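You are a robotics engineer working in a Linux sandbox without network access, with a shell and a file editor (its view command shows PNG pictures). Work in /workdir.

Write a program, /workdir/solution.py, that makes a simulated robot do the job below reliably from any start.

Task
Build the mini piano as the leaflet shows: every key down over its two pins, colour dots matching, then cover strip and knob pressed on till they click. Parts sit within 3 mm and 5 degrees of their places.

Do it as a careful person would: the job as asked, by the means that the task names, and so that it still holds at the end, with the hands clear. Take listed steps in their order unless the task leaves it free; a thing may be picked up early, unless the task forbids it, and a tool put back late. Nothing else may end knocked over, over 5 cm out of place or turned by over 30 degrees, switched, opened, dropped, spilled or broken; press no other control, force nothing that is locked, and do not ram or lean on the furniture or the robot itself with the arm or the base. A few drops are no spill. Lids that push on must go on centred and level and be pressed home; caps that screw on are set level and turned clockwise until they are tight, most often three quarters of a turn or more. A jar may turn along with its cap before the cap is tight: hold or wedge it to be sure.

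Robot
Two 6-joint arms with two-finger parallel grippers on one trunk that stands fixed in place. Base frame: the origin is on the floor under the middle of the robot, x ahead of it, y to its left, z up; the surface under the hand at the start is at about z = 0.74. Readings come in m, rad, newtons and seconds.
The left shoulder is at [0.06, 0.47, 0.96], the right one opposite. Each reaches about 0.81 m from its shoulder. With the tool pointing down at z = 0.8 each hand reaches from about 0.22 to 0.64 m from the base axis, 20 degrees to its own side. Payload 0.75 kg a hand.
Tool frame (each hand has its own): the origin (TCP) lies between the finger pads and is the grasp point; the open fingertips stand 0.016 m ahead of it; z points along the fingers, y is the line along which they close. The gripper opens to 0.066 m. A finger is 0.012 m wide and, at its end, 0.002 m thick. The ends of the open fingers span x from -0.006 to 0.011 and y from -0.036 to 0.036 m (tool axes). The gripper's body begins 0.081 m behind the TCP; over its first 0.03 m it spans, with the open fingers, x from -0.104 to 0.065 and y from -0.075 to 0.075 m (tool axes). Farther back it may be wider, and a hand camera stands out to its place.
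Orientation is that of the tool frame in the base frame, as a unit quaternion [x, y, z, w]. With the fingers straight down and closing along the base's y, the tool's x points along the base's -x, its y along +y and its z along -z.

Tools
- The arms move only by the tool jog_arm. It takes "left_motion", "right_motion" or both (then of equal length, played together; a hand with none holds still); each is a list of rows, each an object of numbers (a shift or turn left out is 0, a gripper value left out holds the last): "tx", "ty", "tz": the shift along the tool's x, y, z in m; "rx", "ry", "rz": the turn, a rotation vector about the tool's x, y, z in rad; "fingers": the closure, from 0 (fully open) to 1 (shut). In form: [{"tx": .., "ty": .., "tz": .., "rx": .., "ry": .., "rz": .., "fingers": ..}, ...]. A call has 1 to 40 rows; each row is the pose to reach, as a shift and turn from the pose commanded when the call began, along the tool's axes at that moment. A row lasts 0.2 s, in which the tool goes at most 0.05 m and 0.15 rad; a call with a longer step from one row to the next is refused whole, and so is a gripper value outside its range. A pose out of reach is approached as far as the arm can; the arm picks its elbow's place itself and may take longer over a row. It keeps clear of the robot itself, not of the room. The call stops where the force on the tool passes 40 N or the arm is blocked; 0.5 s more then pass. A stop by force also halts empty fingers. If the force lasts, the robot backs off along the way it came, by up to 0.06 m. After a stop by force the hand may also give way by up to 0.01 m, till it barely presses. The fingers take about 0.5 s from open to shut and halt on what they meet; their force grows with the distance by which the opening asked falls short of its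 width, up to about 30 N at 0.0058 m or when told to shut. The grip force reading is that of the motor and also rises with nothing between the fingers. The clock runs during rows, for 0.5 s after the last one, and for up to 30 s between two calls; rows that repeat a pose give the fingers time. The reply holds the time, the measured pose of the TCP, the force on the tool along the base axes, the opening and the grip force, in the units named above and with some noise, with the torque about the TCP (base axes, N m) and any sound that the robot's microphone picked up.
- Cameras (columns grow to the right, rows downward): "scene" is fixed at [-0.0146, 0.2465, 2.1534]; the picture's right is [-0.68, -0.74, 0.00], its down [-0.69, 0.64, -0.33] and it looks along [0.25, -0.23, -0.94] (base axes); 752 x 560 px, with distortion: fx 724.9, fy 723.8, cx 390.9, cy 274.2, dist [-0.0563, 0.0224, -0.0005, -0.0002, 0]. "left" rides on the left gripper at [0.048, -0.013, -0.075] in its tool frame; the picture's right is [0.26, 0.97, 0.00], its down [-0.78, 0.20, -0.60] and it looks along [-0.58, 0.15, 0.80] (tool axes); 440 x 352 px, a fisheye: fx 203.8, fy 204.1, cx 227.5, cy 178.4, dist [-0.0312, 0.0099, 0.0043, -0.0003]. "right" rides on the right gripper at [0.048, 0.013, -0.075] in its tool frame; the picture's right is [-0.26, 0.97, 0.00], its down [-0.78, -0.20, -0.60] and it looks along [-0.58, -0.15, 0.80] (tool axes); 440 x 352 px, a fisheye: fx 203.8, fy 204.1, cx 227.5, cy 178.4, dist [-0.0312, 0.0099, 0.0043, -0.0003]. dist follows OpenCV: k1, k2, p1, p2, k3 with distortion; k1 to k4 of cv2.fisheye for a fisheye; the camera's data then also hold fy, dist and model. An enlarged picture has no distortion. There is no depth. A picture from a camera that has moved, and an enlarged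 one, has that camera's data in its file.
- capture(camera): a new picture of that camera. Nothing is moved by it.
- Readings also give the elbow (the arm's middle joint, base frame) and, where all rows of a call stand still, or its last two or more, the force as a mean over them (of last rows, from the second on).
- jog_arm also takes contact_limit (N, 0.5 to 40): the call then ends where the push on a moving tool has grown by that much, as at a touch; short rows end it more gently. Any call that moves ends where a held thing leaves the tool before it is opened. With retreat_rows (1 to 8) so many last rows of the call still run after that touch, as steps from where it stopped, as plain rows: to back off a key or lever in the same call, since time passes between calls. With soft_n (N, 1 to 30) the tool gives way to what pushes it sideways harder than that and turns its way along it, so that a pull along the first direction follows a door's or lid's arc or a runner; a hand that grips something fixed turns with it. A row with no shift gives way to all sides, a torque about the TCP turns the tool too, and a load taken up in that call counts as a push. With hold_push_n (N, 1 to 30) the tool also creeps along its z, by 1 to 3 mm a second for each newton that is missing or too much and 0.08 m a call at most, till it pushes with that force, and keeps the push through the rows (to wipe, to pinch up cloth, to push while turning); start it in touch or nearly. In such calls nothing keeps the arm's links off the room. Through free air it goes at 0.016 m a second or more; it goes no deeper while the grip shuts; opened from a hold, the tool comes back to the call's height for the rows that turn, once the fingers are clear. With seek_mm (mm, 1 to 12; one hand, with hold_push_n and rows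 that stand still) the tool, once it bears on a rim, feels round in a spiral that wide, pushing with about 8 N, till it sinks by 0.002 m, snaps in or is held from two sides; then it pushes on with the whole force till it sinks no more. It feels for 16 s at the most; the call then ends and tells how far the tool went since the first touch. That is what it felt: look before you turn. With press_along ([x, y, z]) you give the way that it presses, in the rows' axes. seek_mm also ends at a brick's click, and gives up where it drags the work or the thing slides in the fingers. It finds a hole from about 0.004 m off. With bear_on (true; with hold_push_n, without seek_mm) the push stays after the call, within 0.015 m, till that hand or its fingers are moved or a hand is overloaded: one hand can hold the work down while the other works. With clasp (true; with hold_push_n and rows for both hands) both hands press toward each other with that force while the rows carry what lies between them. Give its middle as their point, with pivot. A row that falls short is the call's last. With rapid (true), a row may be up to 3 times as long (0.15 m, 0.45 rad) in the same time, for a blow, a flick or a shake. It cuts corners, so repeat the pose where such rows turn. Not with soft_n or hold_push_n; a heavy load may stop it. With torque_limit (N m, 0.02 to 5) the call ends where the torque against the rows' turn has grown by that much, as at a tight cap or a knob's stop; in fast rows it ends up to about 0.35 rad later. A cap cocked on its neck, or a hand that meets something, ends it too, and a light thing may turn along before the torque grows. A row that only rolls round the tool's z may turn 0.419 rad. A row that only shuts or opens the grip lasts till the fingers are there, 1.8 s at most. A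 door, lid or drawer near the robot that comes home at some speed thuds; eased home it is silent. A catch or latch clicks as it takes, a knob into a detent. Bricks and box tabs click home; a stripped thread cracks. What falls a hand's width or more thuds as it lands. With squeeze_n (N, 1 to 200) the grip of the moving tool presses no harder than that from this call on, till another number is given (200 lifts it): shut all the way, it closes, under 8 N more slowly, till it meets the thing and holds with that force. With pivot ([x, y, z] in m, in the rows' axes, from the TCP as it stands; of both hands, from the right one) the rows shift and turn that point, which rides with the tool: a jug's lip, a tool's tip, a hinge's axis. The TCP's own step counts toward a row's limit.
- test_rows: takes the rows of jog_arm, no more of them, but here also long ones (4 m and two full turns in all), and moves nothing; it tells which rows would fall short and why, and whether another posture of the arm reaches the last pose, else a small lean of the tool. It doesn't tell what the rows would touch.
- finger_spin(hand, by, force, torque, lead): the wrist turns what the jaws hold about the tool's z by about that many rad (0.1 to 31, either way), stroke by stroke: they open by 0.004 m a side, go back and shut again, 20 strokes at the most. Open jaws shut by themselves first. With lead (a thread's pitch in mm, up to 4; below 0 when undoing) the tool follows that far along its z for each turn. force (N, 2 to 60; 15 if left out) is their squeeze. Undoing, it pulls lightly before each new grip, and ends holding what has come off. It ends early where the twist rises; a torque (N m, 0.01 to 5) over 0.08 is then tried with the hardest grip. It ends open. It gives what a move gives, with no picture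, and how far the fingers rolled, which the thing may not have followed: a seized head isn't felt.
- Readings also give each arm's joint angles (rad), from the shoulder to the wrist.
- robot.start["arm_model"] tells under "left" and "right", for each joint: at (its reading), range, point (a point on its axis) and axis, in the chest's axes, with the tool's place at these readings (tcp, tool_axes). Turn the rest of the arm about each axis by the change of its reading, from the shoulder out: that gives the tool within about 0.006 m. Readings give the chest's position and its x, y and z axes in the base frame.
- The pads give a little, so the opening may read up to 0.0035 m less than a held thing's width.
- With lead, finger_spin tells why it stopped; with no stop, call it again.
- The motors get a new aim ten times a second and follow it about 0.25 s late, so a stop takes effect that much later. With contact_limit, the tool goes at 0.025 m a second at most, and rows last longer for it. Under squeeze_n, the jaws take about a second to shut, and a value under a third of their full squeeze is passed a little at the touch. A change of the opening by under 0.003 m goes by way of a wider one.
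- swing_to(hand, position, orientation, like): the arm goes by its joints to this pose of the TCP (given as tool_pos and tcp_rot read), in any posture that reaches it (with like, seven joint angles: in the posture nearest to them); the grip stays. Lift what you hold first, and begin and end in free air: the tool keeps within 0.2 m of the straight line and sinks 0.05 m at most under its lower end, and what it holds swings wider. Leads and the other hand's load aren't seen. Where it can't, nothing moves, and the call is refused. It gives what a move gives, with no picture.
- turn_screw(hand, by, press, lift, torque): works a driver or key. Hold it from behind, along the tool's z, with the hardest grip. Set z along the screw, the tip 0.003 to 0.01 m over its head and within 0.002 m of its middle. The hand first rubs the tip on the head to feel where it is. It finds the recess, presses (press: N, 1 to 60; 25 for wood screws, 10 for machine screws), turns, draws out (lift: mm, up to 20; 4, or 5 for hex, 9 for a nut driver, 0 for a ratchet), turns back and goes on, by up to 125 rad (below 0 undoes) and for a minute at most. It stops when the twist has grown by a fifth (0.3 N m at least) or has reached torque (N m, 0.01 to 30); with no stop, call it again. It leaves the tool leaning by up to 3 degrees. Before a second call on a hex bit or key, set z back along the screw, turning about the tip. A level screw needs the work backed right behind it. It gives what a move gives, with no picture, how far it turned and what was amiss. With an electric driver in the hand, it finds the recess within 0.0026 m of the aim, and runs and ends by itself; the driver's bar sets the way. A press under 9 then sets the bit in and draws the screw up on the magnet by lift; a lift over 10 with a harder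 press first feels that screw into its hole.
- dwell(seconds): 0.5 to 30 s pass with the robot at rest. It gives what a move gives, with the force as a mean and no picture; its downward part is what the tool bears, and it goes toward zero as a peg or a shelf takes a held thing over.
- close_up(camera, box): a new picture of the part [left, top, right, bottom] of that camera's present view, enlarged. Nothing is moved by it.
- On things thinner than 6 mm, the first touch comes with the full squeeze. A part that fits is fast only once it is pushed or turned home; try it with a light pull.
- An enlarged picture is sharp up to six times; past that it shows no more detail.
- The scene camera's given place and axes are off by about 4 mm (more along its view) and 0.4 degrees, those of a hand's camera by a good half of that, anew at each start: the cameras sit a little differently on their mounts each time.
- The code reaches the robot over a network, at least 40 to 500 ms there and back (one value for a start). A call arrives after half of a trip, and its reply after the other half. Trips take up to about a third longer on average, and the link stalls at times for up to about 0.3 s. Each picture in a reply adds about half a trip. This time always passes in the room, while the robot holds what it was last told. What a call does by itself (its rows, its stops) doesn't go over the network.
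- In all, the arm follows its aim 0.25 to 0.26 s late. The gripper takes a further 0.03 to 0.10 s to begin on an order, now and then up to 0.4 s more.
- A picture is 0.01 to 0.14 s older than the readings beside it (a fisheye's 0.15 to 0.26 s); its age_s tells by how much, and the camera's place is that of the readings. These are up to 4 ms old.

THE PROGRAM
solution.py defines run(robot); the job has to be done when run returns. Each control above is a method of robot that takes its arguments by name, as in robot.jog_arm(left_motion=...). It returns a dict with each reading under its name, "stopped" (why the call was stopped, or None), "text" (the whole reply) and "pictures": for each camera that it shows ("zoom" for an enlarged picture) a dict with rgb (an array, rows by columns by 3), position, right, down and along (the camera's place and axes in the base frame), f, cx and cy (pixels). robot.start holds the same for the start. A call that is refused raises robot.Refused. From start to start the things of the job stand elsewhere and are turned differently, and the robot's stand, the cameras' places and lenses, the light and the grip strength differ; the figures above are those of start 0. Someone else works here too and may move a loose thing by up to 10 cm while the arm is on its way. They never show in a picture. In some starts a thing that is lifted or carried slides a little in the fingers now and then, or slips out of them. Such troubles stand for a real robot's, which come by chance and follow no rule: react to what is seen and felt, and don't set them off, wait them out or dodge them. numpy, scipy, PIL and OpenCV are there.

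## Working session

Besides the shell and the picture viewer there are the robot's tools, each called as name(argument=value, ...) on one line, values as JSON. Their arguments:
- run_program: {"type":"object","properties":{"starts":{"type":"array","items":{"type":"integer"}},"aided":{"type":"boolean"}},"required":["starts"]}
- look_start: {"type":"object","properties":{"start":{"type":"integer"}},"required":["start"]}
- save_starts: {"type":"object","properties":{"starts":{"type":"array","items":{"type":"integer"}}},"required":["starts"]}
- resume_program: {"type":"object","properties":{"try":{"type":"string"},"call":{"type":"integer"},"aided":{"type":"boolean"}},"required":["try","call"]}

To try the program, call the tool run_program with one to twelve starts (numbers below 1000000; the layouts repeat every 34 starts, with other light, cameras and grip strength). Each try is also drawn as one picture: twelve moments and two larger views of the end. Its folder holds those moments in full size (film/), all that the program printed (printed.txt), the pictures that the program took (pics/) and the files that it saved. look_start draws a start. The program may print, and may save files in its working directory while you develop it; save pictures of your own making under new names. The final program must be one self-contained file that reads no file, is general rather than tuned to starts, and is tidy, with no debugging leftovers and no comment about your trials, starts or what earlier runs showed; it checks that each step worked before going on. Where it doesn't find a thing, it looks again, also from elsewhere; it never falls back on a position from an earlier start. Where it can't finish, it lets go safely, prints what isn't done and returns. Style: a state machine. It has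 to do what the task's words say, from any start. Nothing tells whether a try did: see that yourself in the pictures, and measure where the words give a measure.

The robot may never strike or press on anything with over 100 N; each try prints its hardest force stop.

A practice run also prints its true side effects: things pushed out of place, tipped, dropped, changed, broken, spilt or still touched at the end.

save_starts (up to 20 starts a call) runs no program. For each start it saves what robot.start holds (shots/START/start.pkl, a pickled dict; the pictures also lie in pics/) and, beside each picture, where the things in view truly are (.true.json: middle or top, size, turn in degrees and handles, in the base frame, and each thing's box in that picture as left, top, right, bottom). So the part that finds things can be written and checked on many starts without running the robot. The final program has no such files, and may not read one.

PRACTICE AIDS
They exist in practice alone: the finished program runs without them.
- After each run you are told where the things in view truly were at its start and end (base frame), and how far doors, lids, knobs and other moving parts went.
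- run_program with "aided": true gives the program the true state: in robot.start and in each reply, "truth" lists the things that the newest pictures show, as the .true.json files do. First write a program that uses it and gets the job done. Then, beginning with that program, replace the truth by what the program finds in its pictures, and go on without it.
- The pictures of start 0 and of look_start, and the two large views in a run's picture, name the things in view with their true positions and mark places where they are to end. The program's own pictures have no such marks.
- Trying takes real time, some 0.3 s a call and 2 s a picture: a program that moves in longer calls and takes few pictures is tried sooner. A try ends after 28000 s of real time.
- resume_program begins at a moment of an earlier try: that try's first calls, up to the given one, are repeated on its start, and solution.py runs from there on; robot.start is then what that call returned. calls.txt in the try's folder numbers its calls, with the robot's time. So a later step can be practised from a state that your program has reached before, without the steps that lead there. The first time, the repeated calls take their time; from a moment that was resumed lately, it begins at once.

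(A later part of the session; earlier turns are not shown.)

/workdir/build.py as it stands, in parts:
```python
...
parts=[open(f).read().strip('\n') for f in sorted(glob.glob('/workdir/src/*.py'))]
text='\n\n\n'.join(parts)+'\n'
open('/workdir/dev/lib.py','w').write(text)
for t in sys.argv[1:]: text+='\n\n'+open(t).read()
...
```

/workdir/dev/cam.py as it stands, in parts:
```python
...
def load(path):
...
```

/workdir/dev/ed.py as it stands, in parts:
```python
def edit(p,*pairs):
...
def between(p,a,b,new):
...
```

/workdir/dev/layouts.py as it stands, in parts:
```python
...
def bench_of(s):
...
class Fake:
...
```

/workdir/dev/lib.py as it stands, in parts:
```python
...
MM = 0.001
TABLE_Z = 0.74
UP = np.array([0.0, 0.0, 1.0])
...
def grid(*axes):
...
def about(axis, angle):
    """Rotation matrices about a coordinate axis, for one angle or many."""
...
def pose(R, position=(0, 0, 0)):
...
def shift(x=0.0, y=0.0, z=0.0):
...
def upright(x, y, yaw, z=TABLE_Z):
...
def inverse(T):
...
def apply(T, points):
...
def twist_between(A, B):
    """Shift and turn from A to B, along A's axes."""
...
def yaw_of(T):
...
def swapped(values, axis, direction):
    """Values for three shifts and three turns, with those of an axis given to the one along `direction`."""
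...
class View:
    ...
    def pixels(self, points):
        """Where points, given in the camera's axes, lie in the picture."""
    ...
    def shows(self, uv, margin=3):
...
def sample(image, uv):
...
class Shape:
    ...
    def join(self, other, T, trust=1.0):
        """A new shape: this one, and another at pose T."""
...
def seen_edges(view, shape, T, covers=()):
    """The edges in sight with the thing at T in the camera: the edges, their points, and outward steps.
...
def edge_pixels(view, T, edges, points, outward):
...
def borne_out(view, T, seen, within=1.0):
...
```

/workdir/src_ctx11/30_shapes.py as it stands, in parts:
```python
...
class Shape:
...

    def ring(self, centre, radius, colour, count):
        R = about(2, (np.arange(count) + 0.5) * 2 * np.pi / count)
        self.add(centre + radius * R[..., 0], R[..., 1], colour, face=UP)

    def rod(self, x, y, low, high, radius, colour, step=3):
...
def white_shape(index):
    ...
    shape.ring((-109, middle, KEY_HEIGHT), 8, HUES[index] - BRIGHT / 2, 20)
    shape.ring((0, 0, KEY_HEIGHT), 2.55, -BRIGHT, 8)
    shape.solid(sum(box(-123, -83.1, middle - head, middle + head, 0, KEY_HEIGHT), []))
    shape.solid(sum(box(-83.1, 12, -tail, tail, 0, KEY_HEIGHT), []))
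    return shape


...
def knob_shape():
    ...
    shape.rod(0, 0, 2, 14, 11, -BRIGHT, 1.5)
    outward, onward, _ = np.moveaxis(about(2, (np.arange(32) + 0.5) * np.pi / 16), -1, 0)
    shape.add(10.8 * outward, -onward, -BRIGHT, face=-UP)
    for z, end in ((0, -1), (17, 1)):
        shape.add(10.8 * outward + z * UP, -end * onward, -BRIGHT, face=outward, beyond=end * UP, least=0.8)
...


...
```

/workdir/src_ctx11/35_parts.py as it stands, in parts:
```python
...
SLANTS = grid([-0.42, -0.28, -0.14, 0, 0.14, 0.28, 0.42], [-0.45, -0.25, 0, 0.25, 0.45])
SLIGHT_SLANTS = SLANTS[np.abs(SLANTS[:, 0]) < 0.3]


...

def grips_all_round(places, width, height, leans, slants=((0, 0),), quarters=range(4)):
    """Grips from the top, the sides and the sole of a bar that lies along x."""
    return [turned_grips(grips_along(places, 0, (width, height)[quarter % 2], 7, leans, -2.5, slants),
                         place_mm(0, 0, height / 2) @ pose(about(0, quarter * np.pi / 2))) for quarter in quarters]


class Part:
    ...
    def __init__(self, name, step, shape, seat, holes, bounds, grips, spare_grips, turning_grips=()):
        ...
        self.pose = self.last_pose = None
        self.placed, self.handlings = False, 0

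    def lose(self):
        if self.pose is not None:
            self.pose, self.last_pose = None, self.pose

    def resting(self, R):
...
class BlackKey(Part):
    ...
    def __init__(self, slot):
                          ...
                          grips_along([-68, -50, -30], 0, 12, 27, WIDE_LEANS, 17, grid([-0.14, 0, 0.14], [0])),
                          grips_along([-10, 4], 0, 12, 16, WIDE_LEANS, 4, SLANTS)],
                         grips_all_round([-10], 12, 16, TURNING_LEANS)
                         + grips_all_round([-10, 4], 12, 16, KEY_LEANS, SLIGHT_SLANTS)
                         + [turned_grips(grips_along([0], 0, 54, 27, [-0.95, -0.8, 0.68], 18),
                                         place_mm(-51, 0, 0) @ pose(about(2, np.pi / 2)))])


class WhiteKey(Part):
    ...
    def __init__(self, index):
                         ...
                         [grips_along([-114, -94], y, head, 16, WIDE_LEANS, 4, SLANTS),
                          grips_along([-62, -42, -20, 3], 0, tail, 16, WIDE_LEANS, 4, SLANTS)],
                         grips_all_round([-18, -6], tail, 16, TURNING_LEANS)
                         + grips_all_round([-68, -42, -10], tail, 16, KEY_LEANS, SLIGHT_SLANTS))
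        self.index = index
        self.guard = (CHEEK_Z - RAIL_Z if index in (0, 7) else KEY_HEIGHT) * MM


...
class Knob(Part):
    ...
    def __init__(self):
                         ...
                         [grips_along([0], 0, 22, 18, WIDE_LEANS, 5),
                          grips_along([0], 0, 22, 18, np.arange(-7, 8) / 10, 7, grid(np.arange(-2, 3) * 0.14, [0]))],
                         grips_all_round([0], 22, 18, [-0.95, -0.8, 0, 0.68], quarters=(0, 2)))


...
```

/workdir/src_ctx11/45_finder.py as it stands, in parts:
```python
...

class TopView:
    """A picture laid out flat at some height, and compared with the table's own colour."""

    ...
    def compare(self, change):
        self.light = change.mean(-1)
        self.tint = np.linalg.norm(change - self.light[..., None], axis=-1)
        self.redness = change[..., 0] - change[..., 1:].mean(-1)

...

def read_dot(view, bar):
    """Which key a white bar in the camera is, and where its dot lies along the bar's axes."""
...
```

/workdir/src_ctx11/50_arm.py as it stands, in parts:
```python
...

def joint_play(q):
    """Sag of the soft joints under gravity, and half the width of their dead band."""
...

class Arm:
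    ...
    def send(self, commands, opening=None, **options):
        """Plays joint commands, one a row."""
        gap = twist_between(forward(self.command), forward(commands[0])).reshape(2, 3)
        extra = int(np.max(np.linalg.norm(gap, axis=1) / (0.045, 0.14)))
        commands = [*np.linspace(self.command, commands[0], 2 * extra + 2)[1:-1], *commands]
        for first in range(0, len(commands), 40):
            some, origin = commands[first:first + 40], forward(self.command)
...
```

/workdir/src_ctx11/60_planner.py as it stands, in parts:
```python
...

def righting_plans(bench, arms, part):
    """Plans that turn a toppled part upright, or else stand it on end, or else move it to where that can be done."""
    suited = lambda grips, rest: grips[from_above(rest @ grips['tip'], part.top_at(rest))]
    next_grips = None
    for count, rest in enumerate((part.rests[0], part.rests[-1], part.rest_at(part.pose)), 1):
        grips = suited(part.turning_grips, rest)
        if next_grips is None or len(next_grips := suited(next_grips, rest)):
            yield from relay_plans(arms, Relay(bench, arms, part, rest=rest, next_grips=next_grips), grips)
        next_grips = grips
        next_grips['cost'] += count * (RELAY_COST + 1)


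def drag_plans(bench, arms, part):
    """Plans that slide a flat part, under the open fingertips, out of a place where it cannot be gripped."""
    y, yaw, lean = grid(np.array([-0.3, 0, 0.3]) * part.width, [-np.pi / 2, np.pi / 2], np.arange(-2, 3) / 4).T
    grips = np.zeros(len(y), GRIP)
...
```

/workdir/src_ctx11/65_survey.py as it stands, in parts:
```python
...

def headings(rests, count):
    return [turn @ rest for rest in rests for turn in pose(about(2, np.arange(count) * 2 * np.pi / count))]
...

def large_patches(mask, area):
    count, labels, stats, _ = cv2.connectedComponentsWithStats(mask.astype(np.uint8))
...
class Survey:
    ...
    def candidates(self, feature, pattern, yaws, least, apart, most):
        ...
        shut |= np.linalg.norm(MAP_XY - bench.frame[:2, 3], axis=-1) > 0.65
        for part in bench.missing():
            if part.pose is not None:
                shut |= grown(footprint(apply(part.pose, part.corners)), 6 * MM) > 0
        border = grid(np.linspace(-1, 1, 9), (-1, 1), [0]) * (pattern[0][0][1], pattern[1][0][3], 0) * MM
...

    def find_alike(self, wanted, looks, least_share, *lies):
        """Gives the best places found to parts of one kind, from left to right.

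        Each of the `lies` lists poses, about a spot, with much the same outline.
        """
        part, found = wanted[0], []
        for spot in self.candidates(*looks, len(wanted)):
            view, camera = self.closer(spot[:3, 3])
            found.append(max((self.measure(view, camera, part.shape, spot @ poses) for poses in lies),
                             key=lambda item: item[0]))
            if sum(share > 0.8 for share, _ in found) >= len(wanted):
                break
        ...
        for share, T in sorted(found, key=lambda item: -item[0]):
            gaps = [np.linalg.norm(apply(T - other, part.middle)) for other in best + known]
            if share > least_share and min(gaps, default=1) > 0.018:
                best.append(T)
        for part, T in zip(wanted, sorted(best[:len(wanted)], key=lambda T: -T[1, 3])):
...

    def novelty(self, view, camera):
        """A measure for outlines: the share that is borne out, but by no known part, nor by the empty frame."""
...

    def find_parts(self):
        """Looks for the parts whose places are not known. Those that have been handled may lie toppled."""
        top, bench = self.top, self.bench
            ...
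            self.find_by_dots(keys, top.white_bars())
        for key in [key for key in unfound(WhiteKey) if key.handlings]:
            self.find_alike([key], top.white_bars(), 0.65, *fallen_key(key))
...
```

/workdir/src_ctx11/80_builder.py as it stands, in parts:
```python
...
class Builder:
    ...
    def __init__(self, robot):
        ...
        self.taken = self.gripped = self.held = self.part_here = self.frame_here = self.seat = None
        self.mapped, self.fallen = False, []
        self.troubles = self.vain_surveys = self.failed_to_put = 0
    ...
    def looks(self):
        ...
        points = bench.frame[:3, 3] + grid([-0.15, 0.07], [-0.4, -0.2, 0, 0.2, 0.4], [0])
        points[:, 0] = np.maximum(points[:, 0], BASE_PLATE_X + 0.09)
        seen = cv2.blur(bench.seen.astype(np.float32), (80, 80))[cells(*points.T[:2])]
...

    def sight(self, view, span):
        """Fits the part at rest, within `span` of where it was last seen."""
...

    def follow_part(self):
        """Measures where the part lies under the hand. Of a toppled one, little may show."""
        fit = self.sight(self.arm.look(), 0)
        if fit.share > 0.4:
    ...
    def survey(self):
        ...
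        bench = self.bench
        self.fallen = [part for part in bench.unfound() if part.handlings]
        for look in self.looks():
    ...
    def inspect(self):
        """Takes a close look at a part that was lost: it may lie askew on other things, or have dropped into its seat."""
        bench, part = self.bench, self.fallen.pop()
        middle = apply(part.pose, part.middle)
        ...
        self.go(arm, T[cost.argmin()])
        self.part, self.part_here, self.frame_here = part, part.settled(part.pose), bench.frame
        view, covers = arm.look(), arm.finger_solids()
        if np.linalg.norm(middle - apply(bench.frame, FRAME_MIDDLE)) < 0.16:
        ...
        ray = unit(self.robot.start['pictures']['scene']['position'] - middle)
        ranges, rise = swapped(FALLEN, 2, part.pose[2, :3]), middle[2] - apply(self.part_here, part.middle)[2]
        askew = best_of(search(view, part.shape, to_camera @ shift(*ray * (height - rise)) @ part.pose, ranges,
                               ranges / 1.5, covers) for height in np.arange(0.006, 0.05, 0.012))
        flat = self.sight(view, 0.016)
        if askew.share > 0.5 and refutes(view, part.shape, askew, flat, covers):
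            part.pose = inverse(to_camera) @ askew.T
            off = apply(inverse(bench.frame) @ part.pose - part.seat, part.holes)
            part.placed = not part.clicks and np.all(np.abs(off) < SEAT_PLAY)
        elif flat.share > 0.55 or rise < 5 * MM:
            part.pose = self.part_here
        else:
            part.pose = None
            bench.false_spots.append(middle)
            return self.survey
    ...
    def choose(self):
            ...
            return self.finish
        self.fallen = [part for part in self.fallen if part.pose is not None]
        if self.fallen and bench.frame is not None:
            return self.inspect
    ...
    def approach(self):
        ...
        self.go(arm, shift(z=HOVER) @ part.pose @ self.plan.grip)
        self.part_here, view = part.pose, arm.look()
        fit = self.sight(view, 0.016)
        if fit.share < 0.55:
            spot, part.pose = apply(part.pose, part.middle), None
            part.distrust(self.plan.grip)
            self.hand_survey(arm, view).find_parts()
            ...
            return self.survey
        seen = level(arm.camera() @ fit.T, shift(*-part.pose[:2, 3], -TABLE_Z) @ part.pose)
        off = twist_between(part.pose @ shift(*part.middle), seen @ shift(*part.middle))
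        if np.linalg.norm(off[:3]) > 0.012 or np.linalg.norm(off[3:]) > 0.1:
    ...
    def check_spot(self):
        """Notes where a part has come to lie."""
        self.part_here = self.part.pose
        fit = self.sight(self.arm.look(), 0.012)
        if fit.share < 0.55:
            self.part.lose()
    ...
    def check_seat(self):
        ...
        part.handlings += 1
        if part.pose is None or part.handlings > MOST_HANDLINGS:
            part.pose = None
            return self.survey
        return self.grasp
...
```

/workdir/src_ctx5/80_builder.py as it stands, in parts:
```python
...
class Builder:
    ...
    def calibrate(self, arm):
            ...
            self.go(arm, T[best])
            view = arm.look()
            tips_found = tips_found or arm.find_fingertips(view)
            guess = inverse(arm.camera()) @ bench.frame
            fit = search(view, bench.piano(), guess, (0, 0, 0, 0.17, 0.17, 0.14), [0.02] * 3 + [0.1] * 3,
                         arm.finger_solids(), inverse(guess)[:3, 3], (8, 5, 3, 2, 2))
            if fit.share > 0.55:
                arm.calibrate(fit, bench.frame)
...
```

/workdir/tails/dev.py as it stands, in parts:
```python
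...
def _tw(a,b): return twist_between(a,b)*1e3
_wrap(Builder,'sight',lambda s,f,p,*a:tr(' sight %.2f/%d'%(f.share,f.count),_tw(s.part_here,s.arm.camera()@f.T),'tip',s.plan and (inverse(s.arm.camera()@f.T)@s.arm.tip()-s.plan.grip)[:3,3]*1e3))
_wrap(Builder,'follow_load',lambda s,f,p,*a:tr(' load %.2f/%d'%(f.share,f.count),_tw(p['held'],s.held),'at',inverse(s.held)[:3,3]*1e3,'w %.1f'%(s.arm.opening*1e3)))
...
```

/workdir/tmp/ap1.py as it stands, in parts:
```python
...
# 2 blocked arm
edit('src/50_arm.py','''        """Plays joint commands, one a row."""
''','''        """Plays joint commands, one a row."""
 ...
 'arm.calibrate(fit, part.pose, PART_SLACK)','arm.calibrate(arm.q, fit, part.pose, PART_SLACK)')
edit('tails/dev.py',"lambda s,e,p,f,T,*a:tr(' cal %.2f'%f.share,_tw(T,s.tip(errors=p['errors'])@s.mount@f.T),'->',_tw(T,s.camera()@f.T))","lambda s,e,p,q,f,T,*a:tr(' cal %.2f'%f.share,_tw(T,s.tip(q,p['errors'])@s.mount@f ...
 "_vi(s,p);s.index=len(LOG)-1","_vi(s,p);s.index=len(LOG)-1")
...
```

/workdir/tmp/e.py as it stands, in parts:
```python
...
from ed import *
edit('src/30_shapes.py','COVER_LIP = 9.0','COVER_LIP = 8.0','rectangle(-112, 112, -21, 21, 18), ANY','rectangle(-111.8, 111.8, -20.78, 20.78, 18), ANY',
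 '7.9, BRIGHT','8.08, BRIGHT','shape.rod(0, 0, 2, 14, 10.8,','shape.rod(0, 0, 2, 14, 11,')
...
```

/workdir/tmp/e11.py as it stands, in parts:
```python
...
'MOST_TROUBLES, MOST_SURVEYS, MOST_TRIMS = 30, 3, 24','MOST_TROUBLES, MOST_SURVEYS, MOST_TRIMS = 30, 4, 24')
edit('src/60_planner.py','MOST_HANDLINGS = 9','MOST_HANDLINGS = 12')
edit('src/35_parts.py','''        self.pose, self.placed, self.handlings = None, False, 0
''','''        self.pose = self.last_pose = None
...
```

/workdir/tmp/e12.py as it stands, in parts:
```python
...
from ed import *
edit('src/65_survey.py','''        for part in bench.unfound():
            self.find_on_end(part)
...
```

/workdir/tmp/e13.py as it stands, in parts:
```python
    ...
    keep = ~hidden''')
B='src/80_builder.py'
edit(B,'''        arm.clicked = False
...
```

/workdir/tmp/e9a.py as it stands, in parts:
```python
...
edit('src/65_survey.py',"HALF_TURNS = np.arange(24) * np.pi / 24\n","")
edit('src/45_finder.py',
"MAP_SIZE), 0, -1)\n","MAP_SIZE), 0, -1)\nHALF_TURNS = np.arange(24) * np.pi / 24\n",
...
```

```bash
cd /workdir; cat > tmp/e14.py <<'EOF'
import sys; sys.path.insert(0,'/workdir/dev')
from ed import *
edit('src/50_arm.py','''        """Plays joint commands, one a row."""
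        gap = twist_between(forward(self.command), forward(commands[0])).reshape(2, 3)
        extra = int(np.max(np.linalg.norm(gap, axis=1) / (0.045, 0.14)))
        commands = [*np.linspace(self.command, commands[0], 2 * extra + 2)[1:-1], *commands]
''','''        """Plays joint commands, one a row."""
        commands = [row for a, b in zip([self.command, *commands], commands) for row in rows_between(a, b)]
''')
edit('src/50_arm.py','''def joint_play(q):''','''def rows_between(a, b):
    """The postures that lead from a to b: b alone, unless that step is too long for a row."""
    gap = twist_between(forward(a), forward(b)).reshape(2, 3)
    extra = int(np.max(np.linalg.norm(gap, axis=1) / (0.048, 0.145)))
    return np.linspace(a, b, 2 * extra + 2)[1:]


def joint_play(q):''')

# shapes
edit('src/30_shapes.py','''    def ring(self, centre, radius, colour, count):
        R = about(2, (np.arange(count) + 0.5) * 2 * np.pi / count)
        self.add(centre + radius * R[..., 0], R[..., 1], colour, face=UP)
''','''    def ring(self, centre, radius, colour, count, upward=1):
        R = about(2, (np.arange(count) + 0.5) * 2 * np.pi / count)
        self.add(centre + radius * R[..., 0], upward * R[..., 1], colour, face=upward * UP)
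''')
edit('src/30_shapes.py','''    shape.ring((0, 0, KEY_HEIGHT), 2.55, -BRIGHT, 8)
''','''    shape.ring((0, 0, KEY_HEIGHT), 2.55, -BRIGHT, 8)
    for x, y, radius in ((0, 0, 2.55), (-103, middle, 2.8)):
        shape.ring((x, y, 0), radius, -BRIGHT, 10, -1)
''')
edit('src/30_shapes.py','''    outward, onward, _ = np.moveaxis(about(2, (np.arange(32) + 0.5) * np.pi / 16), -1, 0)
    shape.add(10.8 * outward, -onward, -BRIGHT, face=-UP)
''','''    shape.ring((0, 0, 0), 10.8, -BRIGHT, 32, -1)
    outward, onward, _ = np.moveaxis(about(2, (np.arange(32) + 0.5) * np.pi / 16), -1, 0)
''')

# parts
edit('src/35_parts.py','''def grips_all_round(places, width, height, leans, slants=((0, 0),), quarters=range(4)):
    """Grips from the top, the sides and the sole of a bar that lies along x."""
    return [turned_grips(grips_along(places, 0, (width, height)[quarter % 2], 7, leans, -2.5, slants),
                         place_mm(0, 0, height / 2) @ pose(about(0, quarter * np.pi / 2))) for quarter in quarters]
''','''def grips_all_round(places, y, width, height, leans, slants=((0, 0),), quarters=range(4)):
    """Grips from the top, one side, the sole and the other side of a bar that lies along x."""
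    return [turned_grips(grips_along(places, 0, (width, height)[quarter % 2], 7, leans, -2.5, slants),
                         place_mm(0, y, height / 2) @ pose(about(0, quarter * np.pi / 2))) for quarter in quarters]


def headings(rests, count):
    return [turn @ rest for rest in rests for turn in pose(about(2, np.arange(count) * 2 * np.pi / count))]
''')
edit('src/35_parts.py','''SLIGHT_SLANTS = SLANTS[np.abs(SLANTS[:, 0]) < 0.3]
''','')
edit('src/35_parts.py','''        self.placed, self.handlings = False, 0

    def lose(self):
        if self.pose is not None:
            self.pose, self.last_pose = None, self.pose
''','''        self.placed, self.fallen, self.handlings = False, False, 0

    def lose(self, by_mishap=True):
        """Forgets where the part is. After a mishap in handling it, it counts as fallen."""
        self.fallen |= by_mishap and self.handlings > 0
        if self.pose is not None:
            self.pose, self.last_pose = None, self.pose

    def lies(self):
        """The poses in which it can lie along one line, in groups with much the same outline."""
        return [headings(rests, 2) for rests in (self.rests[0:4:2], self.rests[1:4:2]) if len(rests)]
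''')
edit('src/35_parts.py','''                          grips_along([-10, 4], 0, 12, 16, WIDE_LEANS, 4, SLANTS)],
                         grips_all_round([-10], 12, 16, TURNING_LEANS)
                         + grips_all_round([-10, 4], 12, 16, KEY_LEANS, SLIGHT_SLANTS)
''','''                          grips_along([-10, 4], 0, 12, 16, WIDE_LEANS, 4, SLANTS),
                          *grips_all_round([-10, 4], 0, 12, 16, WIDE_LEANS, SLANTS, (1, 2, 3)),
                          *grips_all_round([-68, -45], 0, 12, 27, WIDE_LEANS, SLANTS, (1, 3))],
                         grips_all_round([-10], 0, 12, 16, TURNING_LEANS)
''')
edit('src/35_parts.py','''                          grips_along([-62, -42, -20, 3], 0, tail, 16, WIDE_LEANS, 4, SLANTS)],
                         grips_all_round([-18, -6], tail, 16, TURNING_LEANS)
                         + grips_all_round([-68, -42, -10], tail, 16, KEY_LEANS, SLIGHT_SLANTS))
''','''                          grips_along([-62, -42, -20, 3], 0, tail, 16, WIDE_LEANS, 4, SLANTS),
                          *grips_all_round([-114, -94], y, head, 16, WIDE_LEANS, SLANTS, (1, 2, 3)),
                          *grips_all_round([-68, -42, -20, 3], 0, tail, 16, WIDE_LEANS, SLANTS, (1, 2, 3))],
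                         grips_all_round([-18, -6], 0, tail, 16, TURNING_LEANS))
''')
edit('src/35_parts.py','''grid(np.arange(-2, 3) * 0.14, [0]))],
                         grips_all_round([0], 22, 18, [-0.95, -0.8, 0, 0.68], quarters=(0, 2)))
''','''grid(np.arange(-2, 3) * 0.14, [0])),
                          *grips_all_round([0], 0, 22, 18, WIDE_LEANS, quarters=[2])],
                         grips_all_round([0], 0, 22, 18, [-0.95, -0.8, 0, 0.68], quarters=(0, 2)))

    def lies(self):
        return [self.rests[:1], self.rests[2:3], headings(self.rests[4:], 16)]
''')

# planner
between('src/60_planner.py','def righting_plans','def drag_plans','''def righting_plans(bench, arms, part):
    """Plans that turn a toppled part upright, or stand it on end, or move it to where that can be done."""
    suited = lambda grips, rest: grips[from_above(rest @ grips['tip'], part.top_at(rest))]
    stages = ((part.rests[0], part.turning_grips), (part.rests[-1], part.turning_grips),
              (part.rest_at(part.pose), part.spare_grips))
    next_grips = None
    for count, (rest, grips) in enumerate(stages, 1):
        grips = suited(grips, rest)
        if next_grips is None or len(next_grips := suited(next_grips, rest)):
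            yield from relay_plans(arms, Relay(bench, arms, part, rest=rest, next_grips=next_grips), grips)
        next_grips = grips
        next_grips['cost'] += count * (RELAY_COST + 1)


''')

# finder
edit('src/45_finder.py','''class TopView:''','''def light_and_tint(change):
    """Splits a change in the logarithms of red, green and blue into one of brightness and one of colour."""
    light = change.mean(-1)
    return light, np.linalg.norm(change - light[..., None], axis=-1)


class TopView:''')
edit('src/45_finder.py','''        self.light = change.mean(-1)
        self.tint = np.linalg.norm(change - self.light[..., None], axis=-1)
''','''        self.light, self.tint = light_and_tint(change)
''')
edit('src/45_finder.py','''def read_dot(view, bar):''','''def dark_on_plain(view, shape, T):
    """Whether a shape in the camera lies in the picture, is dark and colourless, and has plain ground round it."""
    uv, outside = view.pixels(apply(T, shape.edges['point'])), np.ones(view.size[::-1], np.uint8)
    if view.shows(uv).mean() < 0.7:
        return False
    cv2.fillConvexPoly(outside, cv2.convexHull(uv.round().astype(np.int32)), 0)
    gap = (cv2.distanceTransform(outside, cv2.DIST_L2, 3) - 2.5) / view.f[0] * np.linalg.norm(T[:3, 3])
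    shown, logs = view.shows(np.indices(view.size).T), np.log(view.smooth + 8)
    inside, around = shown & (outside == 0), shown & (np.abs(gap - 3.5 * MM) < 1.8 * MM)
    light, tint = light_and_tint(logs - np.median(logs[around], 0))
    return ((light < 0.25) & (tint < 0.12))[around].mean() > 0.75 and ((light < 0.35) & (tint < 0.2))[inside].mean() > 0.5


def read_dot(view, bar):''')

# survey
between('src/65_survey.py','def headings','def large_patches','')
edit('src/65_survey.py','''    def find_alike(self, wanted, looks, least_share, *lies):
        """Gives the best places found to parts of one kind, from left to right.

        Each of the `lies` lists poses, about a spot, with much the same outline.
        """
''','''    def find_alike(self, wanted, looks, least_share, lies, dark=False):
        """Gives the best places found to parts of one kind, from left to right.

        Each of the `lies` lists poses, about a spot, with much the same outline.
        A `dark` part is doubted among other things, whose shadows can pass for it.
        """
''')
edit('src/65_survey.py','''            found.append(max((self.measure(view, camera, part.shape, spot @ poses) for poses in lies),
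                             key=lambda item: item[0]))
''','''            share, T = max((self.measure(view, camera, part.shape, spot @ poses) for poses in lies),
                           key=lambda item: item[0])
            doubted = dark and not dark_on_plain(view, part.shape, inverse(camera) @ T)
            found.append((share - 0.12 * doubted, T))
''')
edit('src/65_survey.py','''            gaps = [np.linalg.norm(apply(T - other, part.middle)) for other in best + known]
            if share > least_share and min(gaps, default=1) > 0.018:
''','''            gaps = [np.linalg.norm(apply(other, part.spine) - apply(T, part.middle), axis=1).min()
                    for other in best + known]
            if share > least_share and min(gaps, default=1) > 0.02:
''')
between('src/65_survey.py','    def novelty','    def find_parts','''    def novelty(self, view, camera, frame):
        """A measure for outlines: the share that is borne out, but by no known part, nor by the empty frame."""
        bench, unknown = self.bench, np.ones(view.size[::-1], np.float32)
        known = [(part.shape, self.measure(view, camera, part.shape, [part.pose])[1])
                 for part in bench.missing() if part.pose is not None]
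        for shape, T in known + [(bench.piano(), frame)]:
            T = inverse(camera) @ T
            uv, normal = edge_pixels(view, T, *seen_edges(view, shape, T))
            strokes = uv[:, None] + normal[:, None, ::-1] * [(-6, 6), (6, -6)]
            cv2.polylines(unknown, list(strokes.round().astype(np.int32)), False, 0, 3)
        first_view, to_first = bench.first_sight[0], bench.first_sight[1] @ inverse(frame) @ camera

        def share(shape, T):
            seen = seen_edges(view, shape, T)
            new = borne_out(view, T, seen) & ~borne_out(first_view, to_first @ T, seen, 2)
            return np.mean(new * sample(unknown, view.pixels(apply(T, seen[1]))[None])[0])
        return share

    def poses_on_piano(self, part):
        """Likely poses of a part that lies on or against the frame."""
        middle, on_frame = self.bench.frame @ shift(*FRAME_MIDDLE), footprint(self.bench.frame_corners())
        for T in middle @ headings(part.rests[[0, 2, 4]] if isinstance(part, Knob) else part.rests[:4], 12):
            T, ranges = inverse(self.camera) @ T, swapped(OVER_PIANO, 2, T[2, :3])
            for guess in self.camera @ likely_poses(self.view, part.shape, T, ranges, (), part.middle):
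                if (footprint(apply(guess, part.corners)) & on_frame).any():
                    yield guess

    def find_on_piano(self, part):
        """Looks for a fallen part on the frame. There a black key can be told only on its seat."""
        bench, seat, most = self.bench, self.bench.frame @ part.seat, 0.48
        view, camera = self.closer(apply(bench.frame, FRAME_MIDDLE))
        in_sight, frame = self.measure(view, camera, bench.piano(), [bench.frame])
        if in_sight < 0.55:
            return
        novelty = self.novelty(view, camera, frame)
        for guess in [seat] if isinstance(part, BlackKey) else [seat, *self.poses_on_piano(part)]:
            near, spread = (swapped(ranges, 2, guess[2, :3]) for ranges in (CLOSE_BY, ON_PIANO))
            fit = search(view, part.shape, inverse(camera) @ guess, near, spread)
            share = novelty(part.shape, fit.T) if fit.share > most else 0
            if share > most and not bench.is_false(apply(camera @ fit.T, part.middle)):
                most, part.pose = share, camera @ fit.T
        if part.pose is not None and np.hypot(*apply(seat - part.pose, part.middle)[:2]) < 6 * MM:
            part.pose = seat

''')
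between('src/65_survey.py','''        for key in [key for key in unfound(WhiteKey) if key.handlings]''','''        for part in bench.missing():
            if part.pose is not None:
                bench.right_end''','''        for key in [key for key in unfound(WhiteKey) if key.fallen]:
            self.find_alike([key], top.white_bars(), 0.65, key.lies())
        for cover in unfound(Cover):
            self.find_alike([cover], top.red_bars(), 0.5, [cover.rests])
        for knob in unfound(Knob):
            self.find_alike([knob], top.white_spots(), 0.7, knob.lies()[:1])
            if knob.fallen and knob.pose is None:
                self.find_alike([knob], top.dark_spots(), 0.78, knob.lies()[1:], dark=True)
        if keys := unfound(BlackKey):
            lies = keys[0].lies() if any(key.fallen for key in keys) else [headings(keys[0].rests[:1], 2)]
            self.find_alike(keys, top.dark_bars(), 0.65, lies, dark=True)
        for find in (self.find_on_end, self.find_on_piano) if self.enlarge else ():
            for part in [part for part in bench.unfound() if part.fallen]:
                find(part)
''')
edit('src/65_survey.py','Those that have been handled may lie toppled.','Those that have fallen may lie toppled.')

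# builder
edit('src/80_builder.py','''        points[:, 0] = np.maximum''','''        points += 0.05 * np.sin(np.array([2, 4, 0]) * self.vain_surveys)
        points[:, 0] = np.maximum''')
between('src/80_builder.py','    def sight(self','    def follow_part','''    def sight(self, view, where, span):
        """Fits the part at rest, within `span` of a pose."""
        arm, to_camera = self.arm, inverse(self.arm.camera())
        covers = arm.finger_solids() + self.bench.empty_frame.solids_at(to_camera @ self.bench.frame)
        ranges = span * swapped((1, 1, 0.4, 0, 0, 7 * (len(self.part.turns_at(where)) <= 2)), 2, where[2, :3])
        spread = swapped(AT_REST, 2, where[2, :3]) + ranges / 2
        return search(view, self.part.shape, to_camera @ where, ranges, spread, covers)

    def identify(self, view, where, span):
        """Like `sight`, but a part that has fallen may turn out to lie there another way round."""
        part, fit = self.part, self.sight(view, where, span)
        on_end = part.top_at(where) - apply(where, part.middle)[2] > 0.03
        if not part.fallen or on_end:
            return fit
        spot = upright(*apply(where, part.middle)[:2], yaw_of(where))
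        other = best_of(self.sight(view, T, span) for T in spot @ np.concatenate(part.lies()))
        return other if other.share > 0.55 and other.merit > 1.1 * fit.merit else fit

''')
edit('src/80_builder.py','self.sight(self.arm.look(), 0)','self.sight(self.arm.look(), self.part_here, 0)')
edit('src/80_builder.py','self.mapped, self.fallen = False, []','self.mapped, self.to_inspect = False, []')
edit('src/80_builder.py','self.fallen = [part for part in bench.unfound() if part.handlings]','self.to_inspect = [part for part in bench.unfound() if part.fallen]')
edit('src/80_builder.py','self.bench, self.fallen.pop()','self.bench, self.to_inspect.pop()')
edit('src/80_builder.py','''        self.fallen = [part for part in self.fallen if part.pose is not None]
        if self.fallen and''','''        self.to_inspect = [part for part in self.to_inspect if part.pose is not None]
        if self.to_inspect and''')
edit('src/80_builder.py','''        self.part, self.part_here, self.frame_here = part, part.settled(part.pose), bench.frame
''','''        self.part, self.frame_here, lying = part, bench.frame, part.settled(part.pose)
''')
edit('src/80_builder.py','middle[2] - apply(self.part_here, part.middle)[2]','middle[2] - apply(lying, part.middle)[2]')
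edit('src/80_builder.py','''        flat = self.sight(view, 0.016)
        if askew.share > 0.5 and refutes(view, part.shape, askew, flat, covers):
''','''        flat = self.identify(view, lying, 0.016)
        if askew.share > 0.5 and askew.merit > flat.merit and refutes(view, part.shape, askew, flat, covers):
''')
edit('src/80_builder.py','''        elif flat.share > 0.55 or rise < 5 * MM:
            part.pose = self.part_here
        else:
            part.pose = None
''','''        elif flat.share > 0.55:
            part.pose = part.settled(arm.camera() @ flat.T)
        elif flat.share > LEAST_SHARE and rise < 5 * MM:
            part.pose = lying
        else:
            part.pose = None
''')
edit('src/80_builder.py','''        self.part_here, view = part.pose, arm.look()
        fit = self.sight(view, 0.016)
        if fit.share < 0.55:
            spot, part.pose = apply(part.pose, part.middle), None
            part.distrust''','''        view = arm.look()
        fit = self.identify(view, part.pose, 0.016)
        if fit.share < 0.55:
            spot = apply(part.pose, part.middle)
            part.lose(by_mishap=False)
            part.distrust''')
edit('src/80_builder.py','''        seen = level(arm.camera() @ fit.T, shift(*-part.pose[:2, 3], -TABLE_Z) @ part.pose)
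''','''        seen = arm.camera() @ fit.T
        same_way_up = seen[2, :3] @ part.pose[2, :3] > 0.7
        seen = level(seen, shift(*-part.pose[:2, 3], -TABLE_Z) @ part.pose) if same_way_up else part.settled(seen)
''')
edit('src/80_builder.py','''        self.part_here = self.part.pose
        fit = self.sight(self.arm.look(), 0.012)
''','''        fit = self.identify(self.arm.look(), self.part.pose, 0.012)
''')
edit('src/80_builder.py','''        if part.pose is None or part.handlings > MOST_HANDLINGS:
            part.pose = None
''','''        if part.pose is None or part.handlings > MOST_HANDLINGS:
            part.lose()
''')
edit('tails/dev.py',"_tw(s.part_here,s.arm.camera()@f.T),'tip'","_tw(a[1],s.arm.camera()@f.T),'m %.0f up'%f.merit,a[1][2,:3].round().astype(int),'tip'")
EOF
cat dev/ed.py; python3 tmp/e14.py && python3 build.py tails/dev.py && grep -n "def righting_plans\|def drag_plans\|def large_patches\|def find_parts\|def follow_part" src/*.py; cat tmp/smoke.py tmp/smoke2.py; cat dev/layouts.py tmp/plan5.py
```

```text
def edit(p,*pairs):
    s=open('/workdir/'+p).read()
    for a,b in zip(pairs[::2],pairs[1::2]):
        assert s.count(a)==1,(p,a,s.count(a));s=s.replace(a,b)
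    open('/workdir/'+p,'w').write(s)
def between(p,a,b,new):
    s=open('/workdir/'+p).read();i=s.index(a);j=s.index(b,i) if b else len(s);open('/workdir/'+p,'w').write(s[:i]+new+s[j:])
src/60_planner.py:135:def righting_plans(bench, arms, part):
src/60_planner.py:149:def drag_plans(bench, arms, part):
src/65_survey.py:12:def large_patches(mask, area):
src/65_survey.py:178:    def find_parts(self):
src/80_builder.py:149:    def follow_part(self):
# smoke test: kinematic fake robot, pictures replayed from a log (nearest posture). python3 tmp/smoke.py RUN maxcalls
import sys,os,pickle,glob,importlib.util,numpy as np,cv2
d=sorted(glob.glob('/workdir/runs/%s*'%sys.argv[1]))[0];st,log=pickle.load(open(d+'/log.pkl','rb'))
os.makedirs('/workdir/tmp/smoke',exist_ok=True);os.chdir('/workdir/tmp/smoke')
sp=importlib.util.spec_from_file_location('S','/workdir/solution.py');S=importlib.util.module_from_spec(sp);sp.loader.exec_module(S)
S.MOST_MISS=9
class Done(BaseException): pass
class R:
    class Refused(Exception): pass
    start=st;i=0;n=0
    def __getattr__(s,name):
        def f(**k):
            s.n+=1
            if s.n>int(sys.argv[2]): raise Done
            key=lambda n,k:(n,k.get('camera'),k.get('hand'),'left_motion' in k)
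            order=list(range(s.i,len(log)))+list(range(s.i))
            j=next(j for j in order if key(log[j][0],log[j][1])==key(name,k))
            if j-s.i<4 and j>=s.i: s.i=j+1
            r=dict(log[j][2])
            if r.get('pictures'): r['pictures']={c:{**p,'rgb':cv2.imdecode(p['rgb'],1)} for c,p in r['pictures'].items()}
            return r
        return f
try: S.run(R())
except Done: print('smoke done')
# calls every state once on replayed replies, with fits forced good or bad; only looks for crashes
import sys,os,pickle,glob,importlib.util,numpy as np,cv2,traceback
d=sorted(glob.glob('/workdir/runs/019_start4'))[0];st,log=pickle.load(open(d+'/log.pkl','rb'))
os.chdir('/workdir/tmp/smoke')
sp=importlib.util.spec_from_file_location('S','/workdir/solution.py');S=importlib.util.module_from_spec(sp);sp.loader.exec_module(S)
class R:
    class Refused(Exception): pass
    start=st;i=0
    def __getattr__(s,name):
        def f(**k):
            key=lambda n,k:(n,k.get('camera'),k.get('hand'),'left_motion' in k)
            order=list(range(s.i,len(log)))+list(range(s.i))
            j=next((j for j in order if key(log[j][0],log[j][1])==key(name,k)),s.i)
            r=dict(log[j][2])
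            if r.get('pictures'): r['pictures']={c:{**p,'rgb':cv2.imdecode(p['rgb'],1)} for c,p in r['pictures'].items()}
            return r
        return f
S.MOST_MISS=9
r=R();B=S.Builder(r)
for e in log:
    if e[0]=='capture': break
    [a.read(e[2]) for a in B.arms]
B.scene_survey().find_frame() or sys.exit('no frame');B.scene_survey().find_parts()
for a in B.arms: a.calibrated=True
S.Arm.posture=lambda s,T:s.solve(T) if s.allows(s.solve(T)) else s.q+.01
F=S.Fit.__init__;keep=[p.pose for p in B.bench.parts];FR=B.bench.frame
for good in (True,False):
  def init(s,*a,**k):
    F(s,*a,**k);s.share=.9 if good else .1
  S.Fit.__init__=init
  for name in sys.argv[1:]:
    r.i=66
    P=B.bench.parts[0];P.placed=False;P.handlings=0;[setattr(p,'pose',k) for p,k in zip(B.bench.parts,keep)];B.bench.frame=FR;B.part=None
    B.choose();B.arm=B.plan.arm;B.out=[B.arm];B.arm.read(log[66][2] if 'right_joint angles' in log[66][2] else log[67][2])
    B.taken=B.arm.q;B.held=B.gripped=S.inverse(B.plan.grip);B.part_here=B.part.pose;B.frame_here=B.bench.frame;B.seat=B.part.seat
    B.fallen=[B.part] if name=='inspect' else []
    try: x=getattr(B,name)();print(good,name,'->',x and x.__name__)
    except S.Trouble as e: print(good,name,'Trouble',e)
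    except Exception: traceback.print_exc()
import json
from dbg import *
exec(open('/workdir/tails/aid.py').read().split('FITS')[0])
def things(s):
    tr=[]
    for cam in ('scene','left','right'):
        for t in json.load(open('/workdir/shots/%d/pics/000_%s.true.json'%(s,cam)))['things']:
            if not any(t['name']==u['name'] and t['centre']==u['centre'] for u in tr): tr.append(t)
    return tr
def bench_of(s):
    tr=things(s);B=Bench();f=[t for t in tr if 'frame' in t['name']]
    if f: B.frame=truth_pose(f[0])
    else:
        st=load('/workdir/shots/%d/start.pkl'%s);v=View(st['pictures']['scene']);red=TopView(v,v.T,.046);red=red.red()
        k=(stamp([(-78,78,81,126),(-78,78,-126,-111),(72,80,-110,80)],0));sc=cv2.filter2D(red,-1,k)
        c=max([(x,y) for x in (.363,.413,.463) for y in (-.082,-.132,-.182,-.232)],key=lambda c:grown(sc,.008)[cells(*np.array(c))]);B.frame=upright(c[0]+.0565,c[1]-.015,0)
    bl=sorted([t for t in tr if t['name'].startswith('black')],key=lambda t:-t['centre'][1])
    for p in B.parts:
        m=[bl.pop(0)] if p.step==0 and bl else [t for t in tr if t['name'].split('-')[0].replace('volume ','').split()[0]==p.name.split()[0] and p.step]
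        p.pose=truth_pose(m[0]) if m else None
    cx,cy=B.frame[:2,3]-(.0565,-.015);X,Y=np.moveaxis(MAP_XY,-1,0)
    B.right_end=cy-.54;B.fixed=np.maximum(B.fixed,(Y<cy-.55)*1.);B.fixed=np.maximum(B.fixed,np.clip((X-cx-.225)*1.6,0,.26)*(abs(Y-cy)<.24))
    B.bare=(B.fixed==0)&(Y<.3)
    return B
class Fake:
    def __init__(s,st): s.start=st
# planner with perturbed poses / arm errors / realistic bare map.  plan5.py seed starts...
import sys,time; sys.path.insert(0,'/workdir/dev')
from layouts import *
seed=int(sys.argv[1])
for s in map(int,sys.argv[2:]):
    rng=np.random.default_rng(seed*100+s)
    B=bench_of(s);R=Fake(load('shots/%d/start.pkl'%s));arms=[Arm(R,'right'),Arm(R,'left')];out=[];t0=time.time();n=0
    for a in arms: a.errors=rng.normal(size=9)*np.sqrt(np.diag(a.doubt))*.8
    cx,cy=B.frame[:2,3]-(.0565,-.015);X,Y=np.moveaxis(MAP_XY,-1,0)
    G=shift(*rng.normal(size=2)*.005);B.frame=G@B.frame
    for p in B.parts:
        if p.pose is None: p.placed=True
        else: p.pose=G@shift(*rng.normal(size=2)*.0015)@p.pose
    B.bare=(B.fixed==0)&(Y<cy+.42)&(X>cx-.21)&~(grown(footprint(B.frame_corners()),.01)>0)
    for p in B.missing(): B.bare&=~(grown(footprint(apply(p.pose,p.corners)),.007)>0)
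    while B.missing():
        due=[p for p in B.due() if p.handlings<5];due.sort(key=lambda p:-p.handlings)
        P=next_plan(B,arms,due) if due else None;c=''
        if P is None and due: P=cheapest(clearing_plans(B,arms,due));c='CLEAR-'
        if P is None: out.append('STUCK '+B.due()[0].name);B.due()[0].placed=True;continue
        p=P.part;p.handlings+=1;g=P.grip[:3,1];n+=1;B.bare=B.bare_without(p)
        if c or P.cost>5.5 or p.handlings>2: out.append(c+'%s%s:%s%.0f%s'%(P.arm.side[0].upper(),P.way[0],p.name[:3],P.cost,'/%.1f,%.1f'%(abs(g[2]),abs(g[0])) if abs(g[1])<.999 and P.way!='drag' else ''))
        if P.way=='seat': p.placed=True
        else: p.pose=shift(*rng.normal(size=2)*.002)@P.goal
    print(seed,s,n,'%.0fs'%(time.time()-t0),' '.join(out),flush=True)
```

```bash
cd /workdir; python3 - <<'EOF'
import sys; sys.path.insert(0,'/workdir/dev')
from ed import *
edit('src/80_builder.py',' and askew.merit > flat.merit','')
edit('tmp/smoke2.py',"B.fallen=[B.part] if name=='inspect' else []","B.to_inspect=[B.part] if name=='inspect' else [];B.part.fallen=name in('inspect','check_spot')")
EOF
python3 build.py tails/dev.py
cat > tmp/plan6.py <<'EOF'
# righting Monte-Carlo: plan6.py seed starts...
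import sys,time; sys.path.insert(0,'/workdir/dev')
from layouts import *
seed=int(sys.argv[1])
for s in map(int,sys.argv[2:]):
    rng=np.random.default_rng(seed*100+s)
    B=bench_of(s);R=Fake(load('shots/%d/start.pkl'%s));arms=[Arm(R,'right'),Arm(R,'left')];out=[];t0=time.time()
    for a in arms: a.errors=rng.normal(size=9)*np.sqrt(np.diag(a.doubt))*.8
    cx,cy=B.frame[:2,3]-(.0565,-.015);X,Y=np.moveaxis(MAP_XY,-1,0)
    for p in B.parts:
        if p.pose is None: p.placed=True
    while True:
        k=rng.integers(3,13);p=B.parts[k]
        if not p.placed: break
    for q in B.parts[:k]: q.placed=True
    B.bare=(B.fixed==0)&(Y<cy+.42)&(X>cx-.21)&~(grown(footprint(B.frame_corners()),.01)>0)
    for q in B.missing():
        if q is not p: B.bare&=~(grown(footprint(apply(q.pose,q.corners)),.007)>0)
    m=apply(p.pose,p.middle);y0=yaw_of(p.pose);r=rng.choice([1,2,2,3] if k>4 else [1,3])
    for _ in range(500):
        T=upright(*(m[:2]+rng.normal(size=2)*.03),y0+rng.normal()*.5+np.pi*rng.integers(2))@p.rests[r]
        if (B.heights(p)[footprint(apply(T,p.corners))]==0).all(): break
    p.pose=T;pos=apply(T,p.middle)[:2]
    for n in range(8):
        P=next_plan(B,arms,[p]);c=''
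        if P is None: P=cheapest(clearing_plans(B,arms,[p]));c='CLEAR-'
        if P is None: out.append('STUCK');break
        q=P.part;q.handlings+=1;B.bare=B.bare_without(q)
        out.append(c+'%s%s:%.0f>%d'%(P.arm.side[0].upper(),P.way[0],P.cost,np.argmax(q.rests[:,2,:3]@P.goal[2,:3])))
        if P.way=='seat': break
        q.pose=shift(*rng.normal(size=2)*.002)@P.goal
    print(seed,s,p.name,'rest',r,(pos*1e3).round(),'%.0fs'%(time.time()-t0),' '.join(out),flush=True)
EOF
export OMP_NUM_THREADS=1; (timeout 500 python3 tmp/plan6.py 1 $(seq 0 16) > tmp/p1.txt 2>&1 &) ; timeout 500 python3 tmp/plan6.py 1 $(seq 17 33) > tmp/p2.txt 2>&1; sleep 20; cat tmp/p1.txt tmp/p2.txt
```

```text
1 0 black key rest 3 [ 481. -517.] 1s Rr:9>4 Rr:4>0 Rs:0>0
1 1 yellow key rest 2 [514. 260.] 2s Lr:9>4 Lr:5>0 Rs:0>0
1 2 green key rest 2 [352. 111.] 2s Lr:10>4 Lr:4>0 Rs:0>0
1 3 blue key rest 3 [450. 144.] 2s Lr:9>4 Lr:5>0 Rs:1>0
1 4 blue key rest 3 [440.  92.] 3s Lr:12>3 Lr:9>4 Lr:4>0 Rs:0>0
1 5 orange key rest 2 [ 548. -456.] 2s Rr:12>2 Rr:9>4 Rr:4>0 Rs:0>0
1 6 black key rest 1 [ 568. -369.] 1s Rr:12>1 Rr:9>4 Rr:4>0 Rs:0>0
1 7 green key rest 1 [353. 240.] 2s Lr:12>1 Lr:9>4 Lr:5>0 Rs:1>0
1 8 blue key rest 3 [486.  -0.] 3s Lr:13>3 Rr:9>4 Lr:4>0 Rs:0>0
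1 9 pink key rest 2 [ 380. -258.] 4s Rr:12>2 Rr:9>4 Rr:4>0 Rs:0>0
1 10 red key rest 2 [338. 156.] 2s Lr:9>4 Rr:5>0 Rs:0>0
1 11 black key rest 3 [ 551. -455.] 2s Rr:13>3 Rr:9>4 Rr:4>0 Rs:0>0
1 12 purple key rest 3 [600. 167.] 3s Lr:9>4 Lr:5>0 Rs:0>0
1 13 purple key rest 1 [526.  28.] 4s Lr:13>1 Lr:9>4 Lr:4>0 Rs:0>0
1 14 yellow key rest 3 [518. 225.] 2s Lr:12>3 Lr:9>4 Lr:5>0 Rs:0>0
1 15 black key rest 3 [ 465. -461.] 0s Rr:5>0 Rs:0>0
1 16 teal key rest 2 [ 296. -337.] 2s Rr:9>4 Rr:4>0 Rs:0>0
1 17 black key rest 1 [ 641. -366.] 1s Rr:9>4 Rr:4>0 Rs:0>0
1 18 pink key rest 3 [ 425. -407.] 3s Rr:12>3 Rr:9>4 Rr:4>0 Rs:0>0
1 19 black key rest 1 [ 605. -209.] 1s Rr:14>1 Rr:9>4 Rr:4>0 Rs:0>0
1 20 green key rest 1 [397. 133.] 2s Lr:12>1 Lr:9>4 Rr:5>0 Rs:0>0
1 21 black key rest 3 [ 520. -305.] 0s Rr:5>0 Rs:0>0
1 22 black key rest 1 [ 455. -419.] 0s Rr:5>0 Rs:0>0
1 23 purple key rest 3 [606.  11.] 3s Lr:10>4 Lr:5>0 Rs:0>0
1 24 teal key rest 1 [ 236. -462.] 2s Rr:9>4 Rr:4>0 Rs:0>0
1 25 orange key rest 2 [ 475. -338.] 2s Rr:12>2 Rr:9>4 Rr:4>0 Rs:0>0
1 26 black key rest 3 [ 305. -238.] 0s Rr:5>0 Rs:0>0
1 27 pink key rest 2 [ 578. -235.] 4s Rr:12>2 Rr:9>4 Rr:4>0 Rs:0>0
1 28 green key rest 2 [280. 199.] 2s Lr:9>4 Lr:5>0 Rs:0>0
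1 29 black key rest 1 [ 314. -413.] 0s Rr:5>0 Rs:0>0
1 30 black key rest 3 [ 358. -254.] 1s Rr:9>4 Rr:4>0 Rs:0>0
1 31 blue key rest 2 [286.  63.] 3s Lr:9>4 Lr:4>0 Rs:0>0
1 32 teal key rest 3 [ 318. -466.] 3s Rr:9>4 Rr:4>0 Rs:0>0
1 33 black key rest 1 [ 492. -421.] 1s Rr:9>4 Rr:4>0 Rs:0>0
```

```bash
cd /workdir; export OMP_NUM_THREADS=1; (for s in 2 3; do timeout 250 python3 tmp/plan6.py $s $(seq 0 33); done > tmp/p1.txt 2>&1 &) ; timeout 500 python3 tmp/plan5.py 1 $(seq 0 33) > tmp/p2.txt 2>&1; sleep 5; wc -l tmp/p1.txt; grep "STUCK\|CLEAR\|Error" tmp/p1.txt; echo; cut -c1-150 tmp/p2.txt; cat tmp/bk_set.py | head -50
```

```text
45 tmp/p1.txt

1 0 20 3s Rd:cov7
1 1 24 4s 
1 2 20 3s 
1 3 21 2s Lr:bla6 Lr:bla6
1 4 22 3s 
1 5 19 2s Lr:bla6
1 6 21 2s Lr:yel8/0.4,0.0
1 7 20 2s Rr:bla9/0.4,0.2 Lr:yel6
1 8 23 6s Rr:bla6/0.3,0.0 Rr:bla6/0.1,0.0 Rr:bla6/0.4,0.0 CLEAR-Rr:cov4
1 9 22 3s Lr:bla7/0.3,0.0
1 10 18 2s 
1 11 19 3s 
1 12 22 3s Lr:bla6/0.3,0.0 Rr:bla7/0.4,0.0
1 13 21 2s Lr:bla6
1 14 21 3s 
1 15 21 2s Lr:bla8/0.4,0.0
1 16 21 2s 
1 17 21 2s Lr:bla13/0.4,0.0 Lr:bla6 Rs:bla0 Lr:yel7/0.3,0.0
1 18 21 3s Lr:yel7/0.1,0.0
1 19 21 6s CLEAR-Rr:cov3 Lr:yel6/0.1,0.0 Rr:pur6/0.1,0.0
1 20 20 2s Lr:bla6
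1 21 21 2s Lr:bla6/0.3,0.0
1 22 19 2s Rd:cov6
1 23 22 3s Lr:pur7/0.3,0.0
1 24 22 4s Rd:cov6
1 25 22 3s Lr:bla9 Lr:bla12/0.3,0.0 Lr:bla8 Rs:bla2 Rr:bla6/0.4,0.0
1 26 20 2s Lr:yel10/0.4,0.0
1 27 21 2s 
1 28 20 2s 
1 29 19 2s 
1 30 23 3s Lr:bla6/0.1,0.0 Lr:bla6
1 31 19 2s 
1 32 22 3s 
1 33 20 2s 
# collects black-key fits from logs: (run, idx, kind, T, share, world middle, label, picture, opening)
import sys,re,glob; sys.path.insert(0,'/workdir/dev')
from layouts import *
key=BlackKey(1);OUT=[]
for d in sorted(sum([glob.glob('/workdir/runs/%s_*'%t) for t in ('020','021','023','026','027','028','029')],[])):
    n=int(d.split('start')[1]);st,log=load(d+'/log.pkl');F=load(d+'/fits.pkl')
    known=[np.array(t['centre'][:2]) for t in things(n%34) if t['name'].startswith('black')]
    state=part='';lines=open(d+'/trace.txt').read().split('\n');by={}
    for f in F: by.setdefault(f[0],[]).append(f)
    for l in lines:
        m=re.match(r'\[\S+\] \S+ -> (\w+)',l)
        if m: state=m.group(1)
        m=re.search(r'## (\w+).*: (left|right) arm',l)
        if m: part=m.group(1)
        a=re.match(r'\[(\d+)\] \S+  sight ([\d.]+)/(\d+)',l);b=re.match(r'\[(\d+)\] \S+    meas 476 ([\d.]+) \[([^\]]*)\]',l)
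        if a and part=='black' and state in('approach','check_spot'):
            i=int(a.group(1));c=[f for f in by.get(i,[]) if abs(f[4]-float(a.group(2)))<.006 and len(f[1])==int(a.group(3))];kind=state
        elif b and float(b.group(2))>.45:
            i=int(b.group(1));p=list(log[i][2]['pictures'].values())[0] if log[i][2].get('pictures') else None
            if p is None: continue
            C=picture(log[i]).T;xy=np.array(b.group(3).split(),float)/1e3;kind='scene' if log[i][0]=='close_up' else 'hand'
            c=sorted([f for f in by.get(i,[]) if f[4]>=float(b.group(2))-.006 and np.linalg.norm((C@f[3])[:2,3]-xy)<(.0003 if kind=='scene' else .05)],key=lambda f:abs(f[4]-float(b.group(2))))
            if c and kind=='hand' and c[0][4]-float(b.group(2))>.006: c=[]
        else: continue
        if not c: continue
        f=c[0];v=picture(log[i]);W=v.T@f[3]
        if kind=='hand': W[:2,3]=xy
        mid=apply(W,key.middle)[:2]
        if kind=='check_spot': known.append(mid)
        gap=min(np.linalg.norm(mid-k) for k in known)
        cam=log[i][1]['camera'];op=None if cam=='scene' else next(e[2][cam+'_grip_width'] for e in log[i::-1] if cam+'_grip_width' in e[2])
        OUT.append(dict(tag=d[-12:].strip('/')[1:3]+'_%d:%d'%(n,i),run=d,kind=kind,T=f[3],share=f[4],gap=gap,up=W[2,:3],entry=log[i],cam=cam,opening=op,mount=None if cam=='scene' else Arm(Fake(st),cam).mount))
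pickle.dump(OUT,open('/workdir/tmp/bk.pkl','wb'))
import collections
print(collections.Counter((o['kind'],o['gap']<.035,o['up'][2]>.7) for o in OUT))
```

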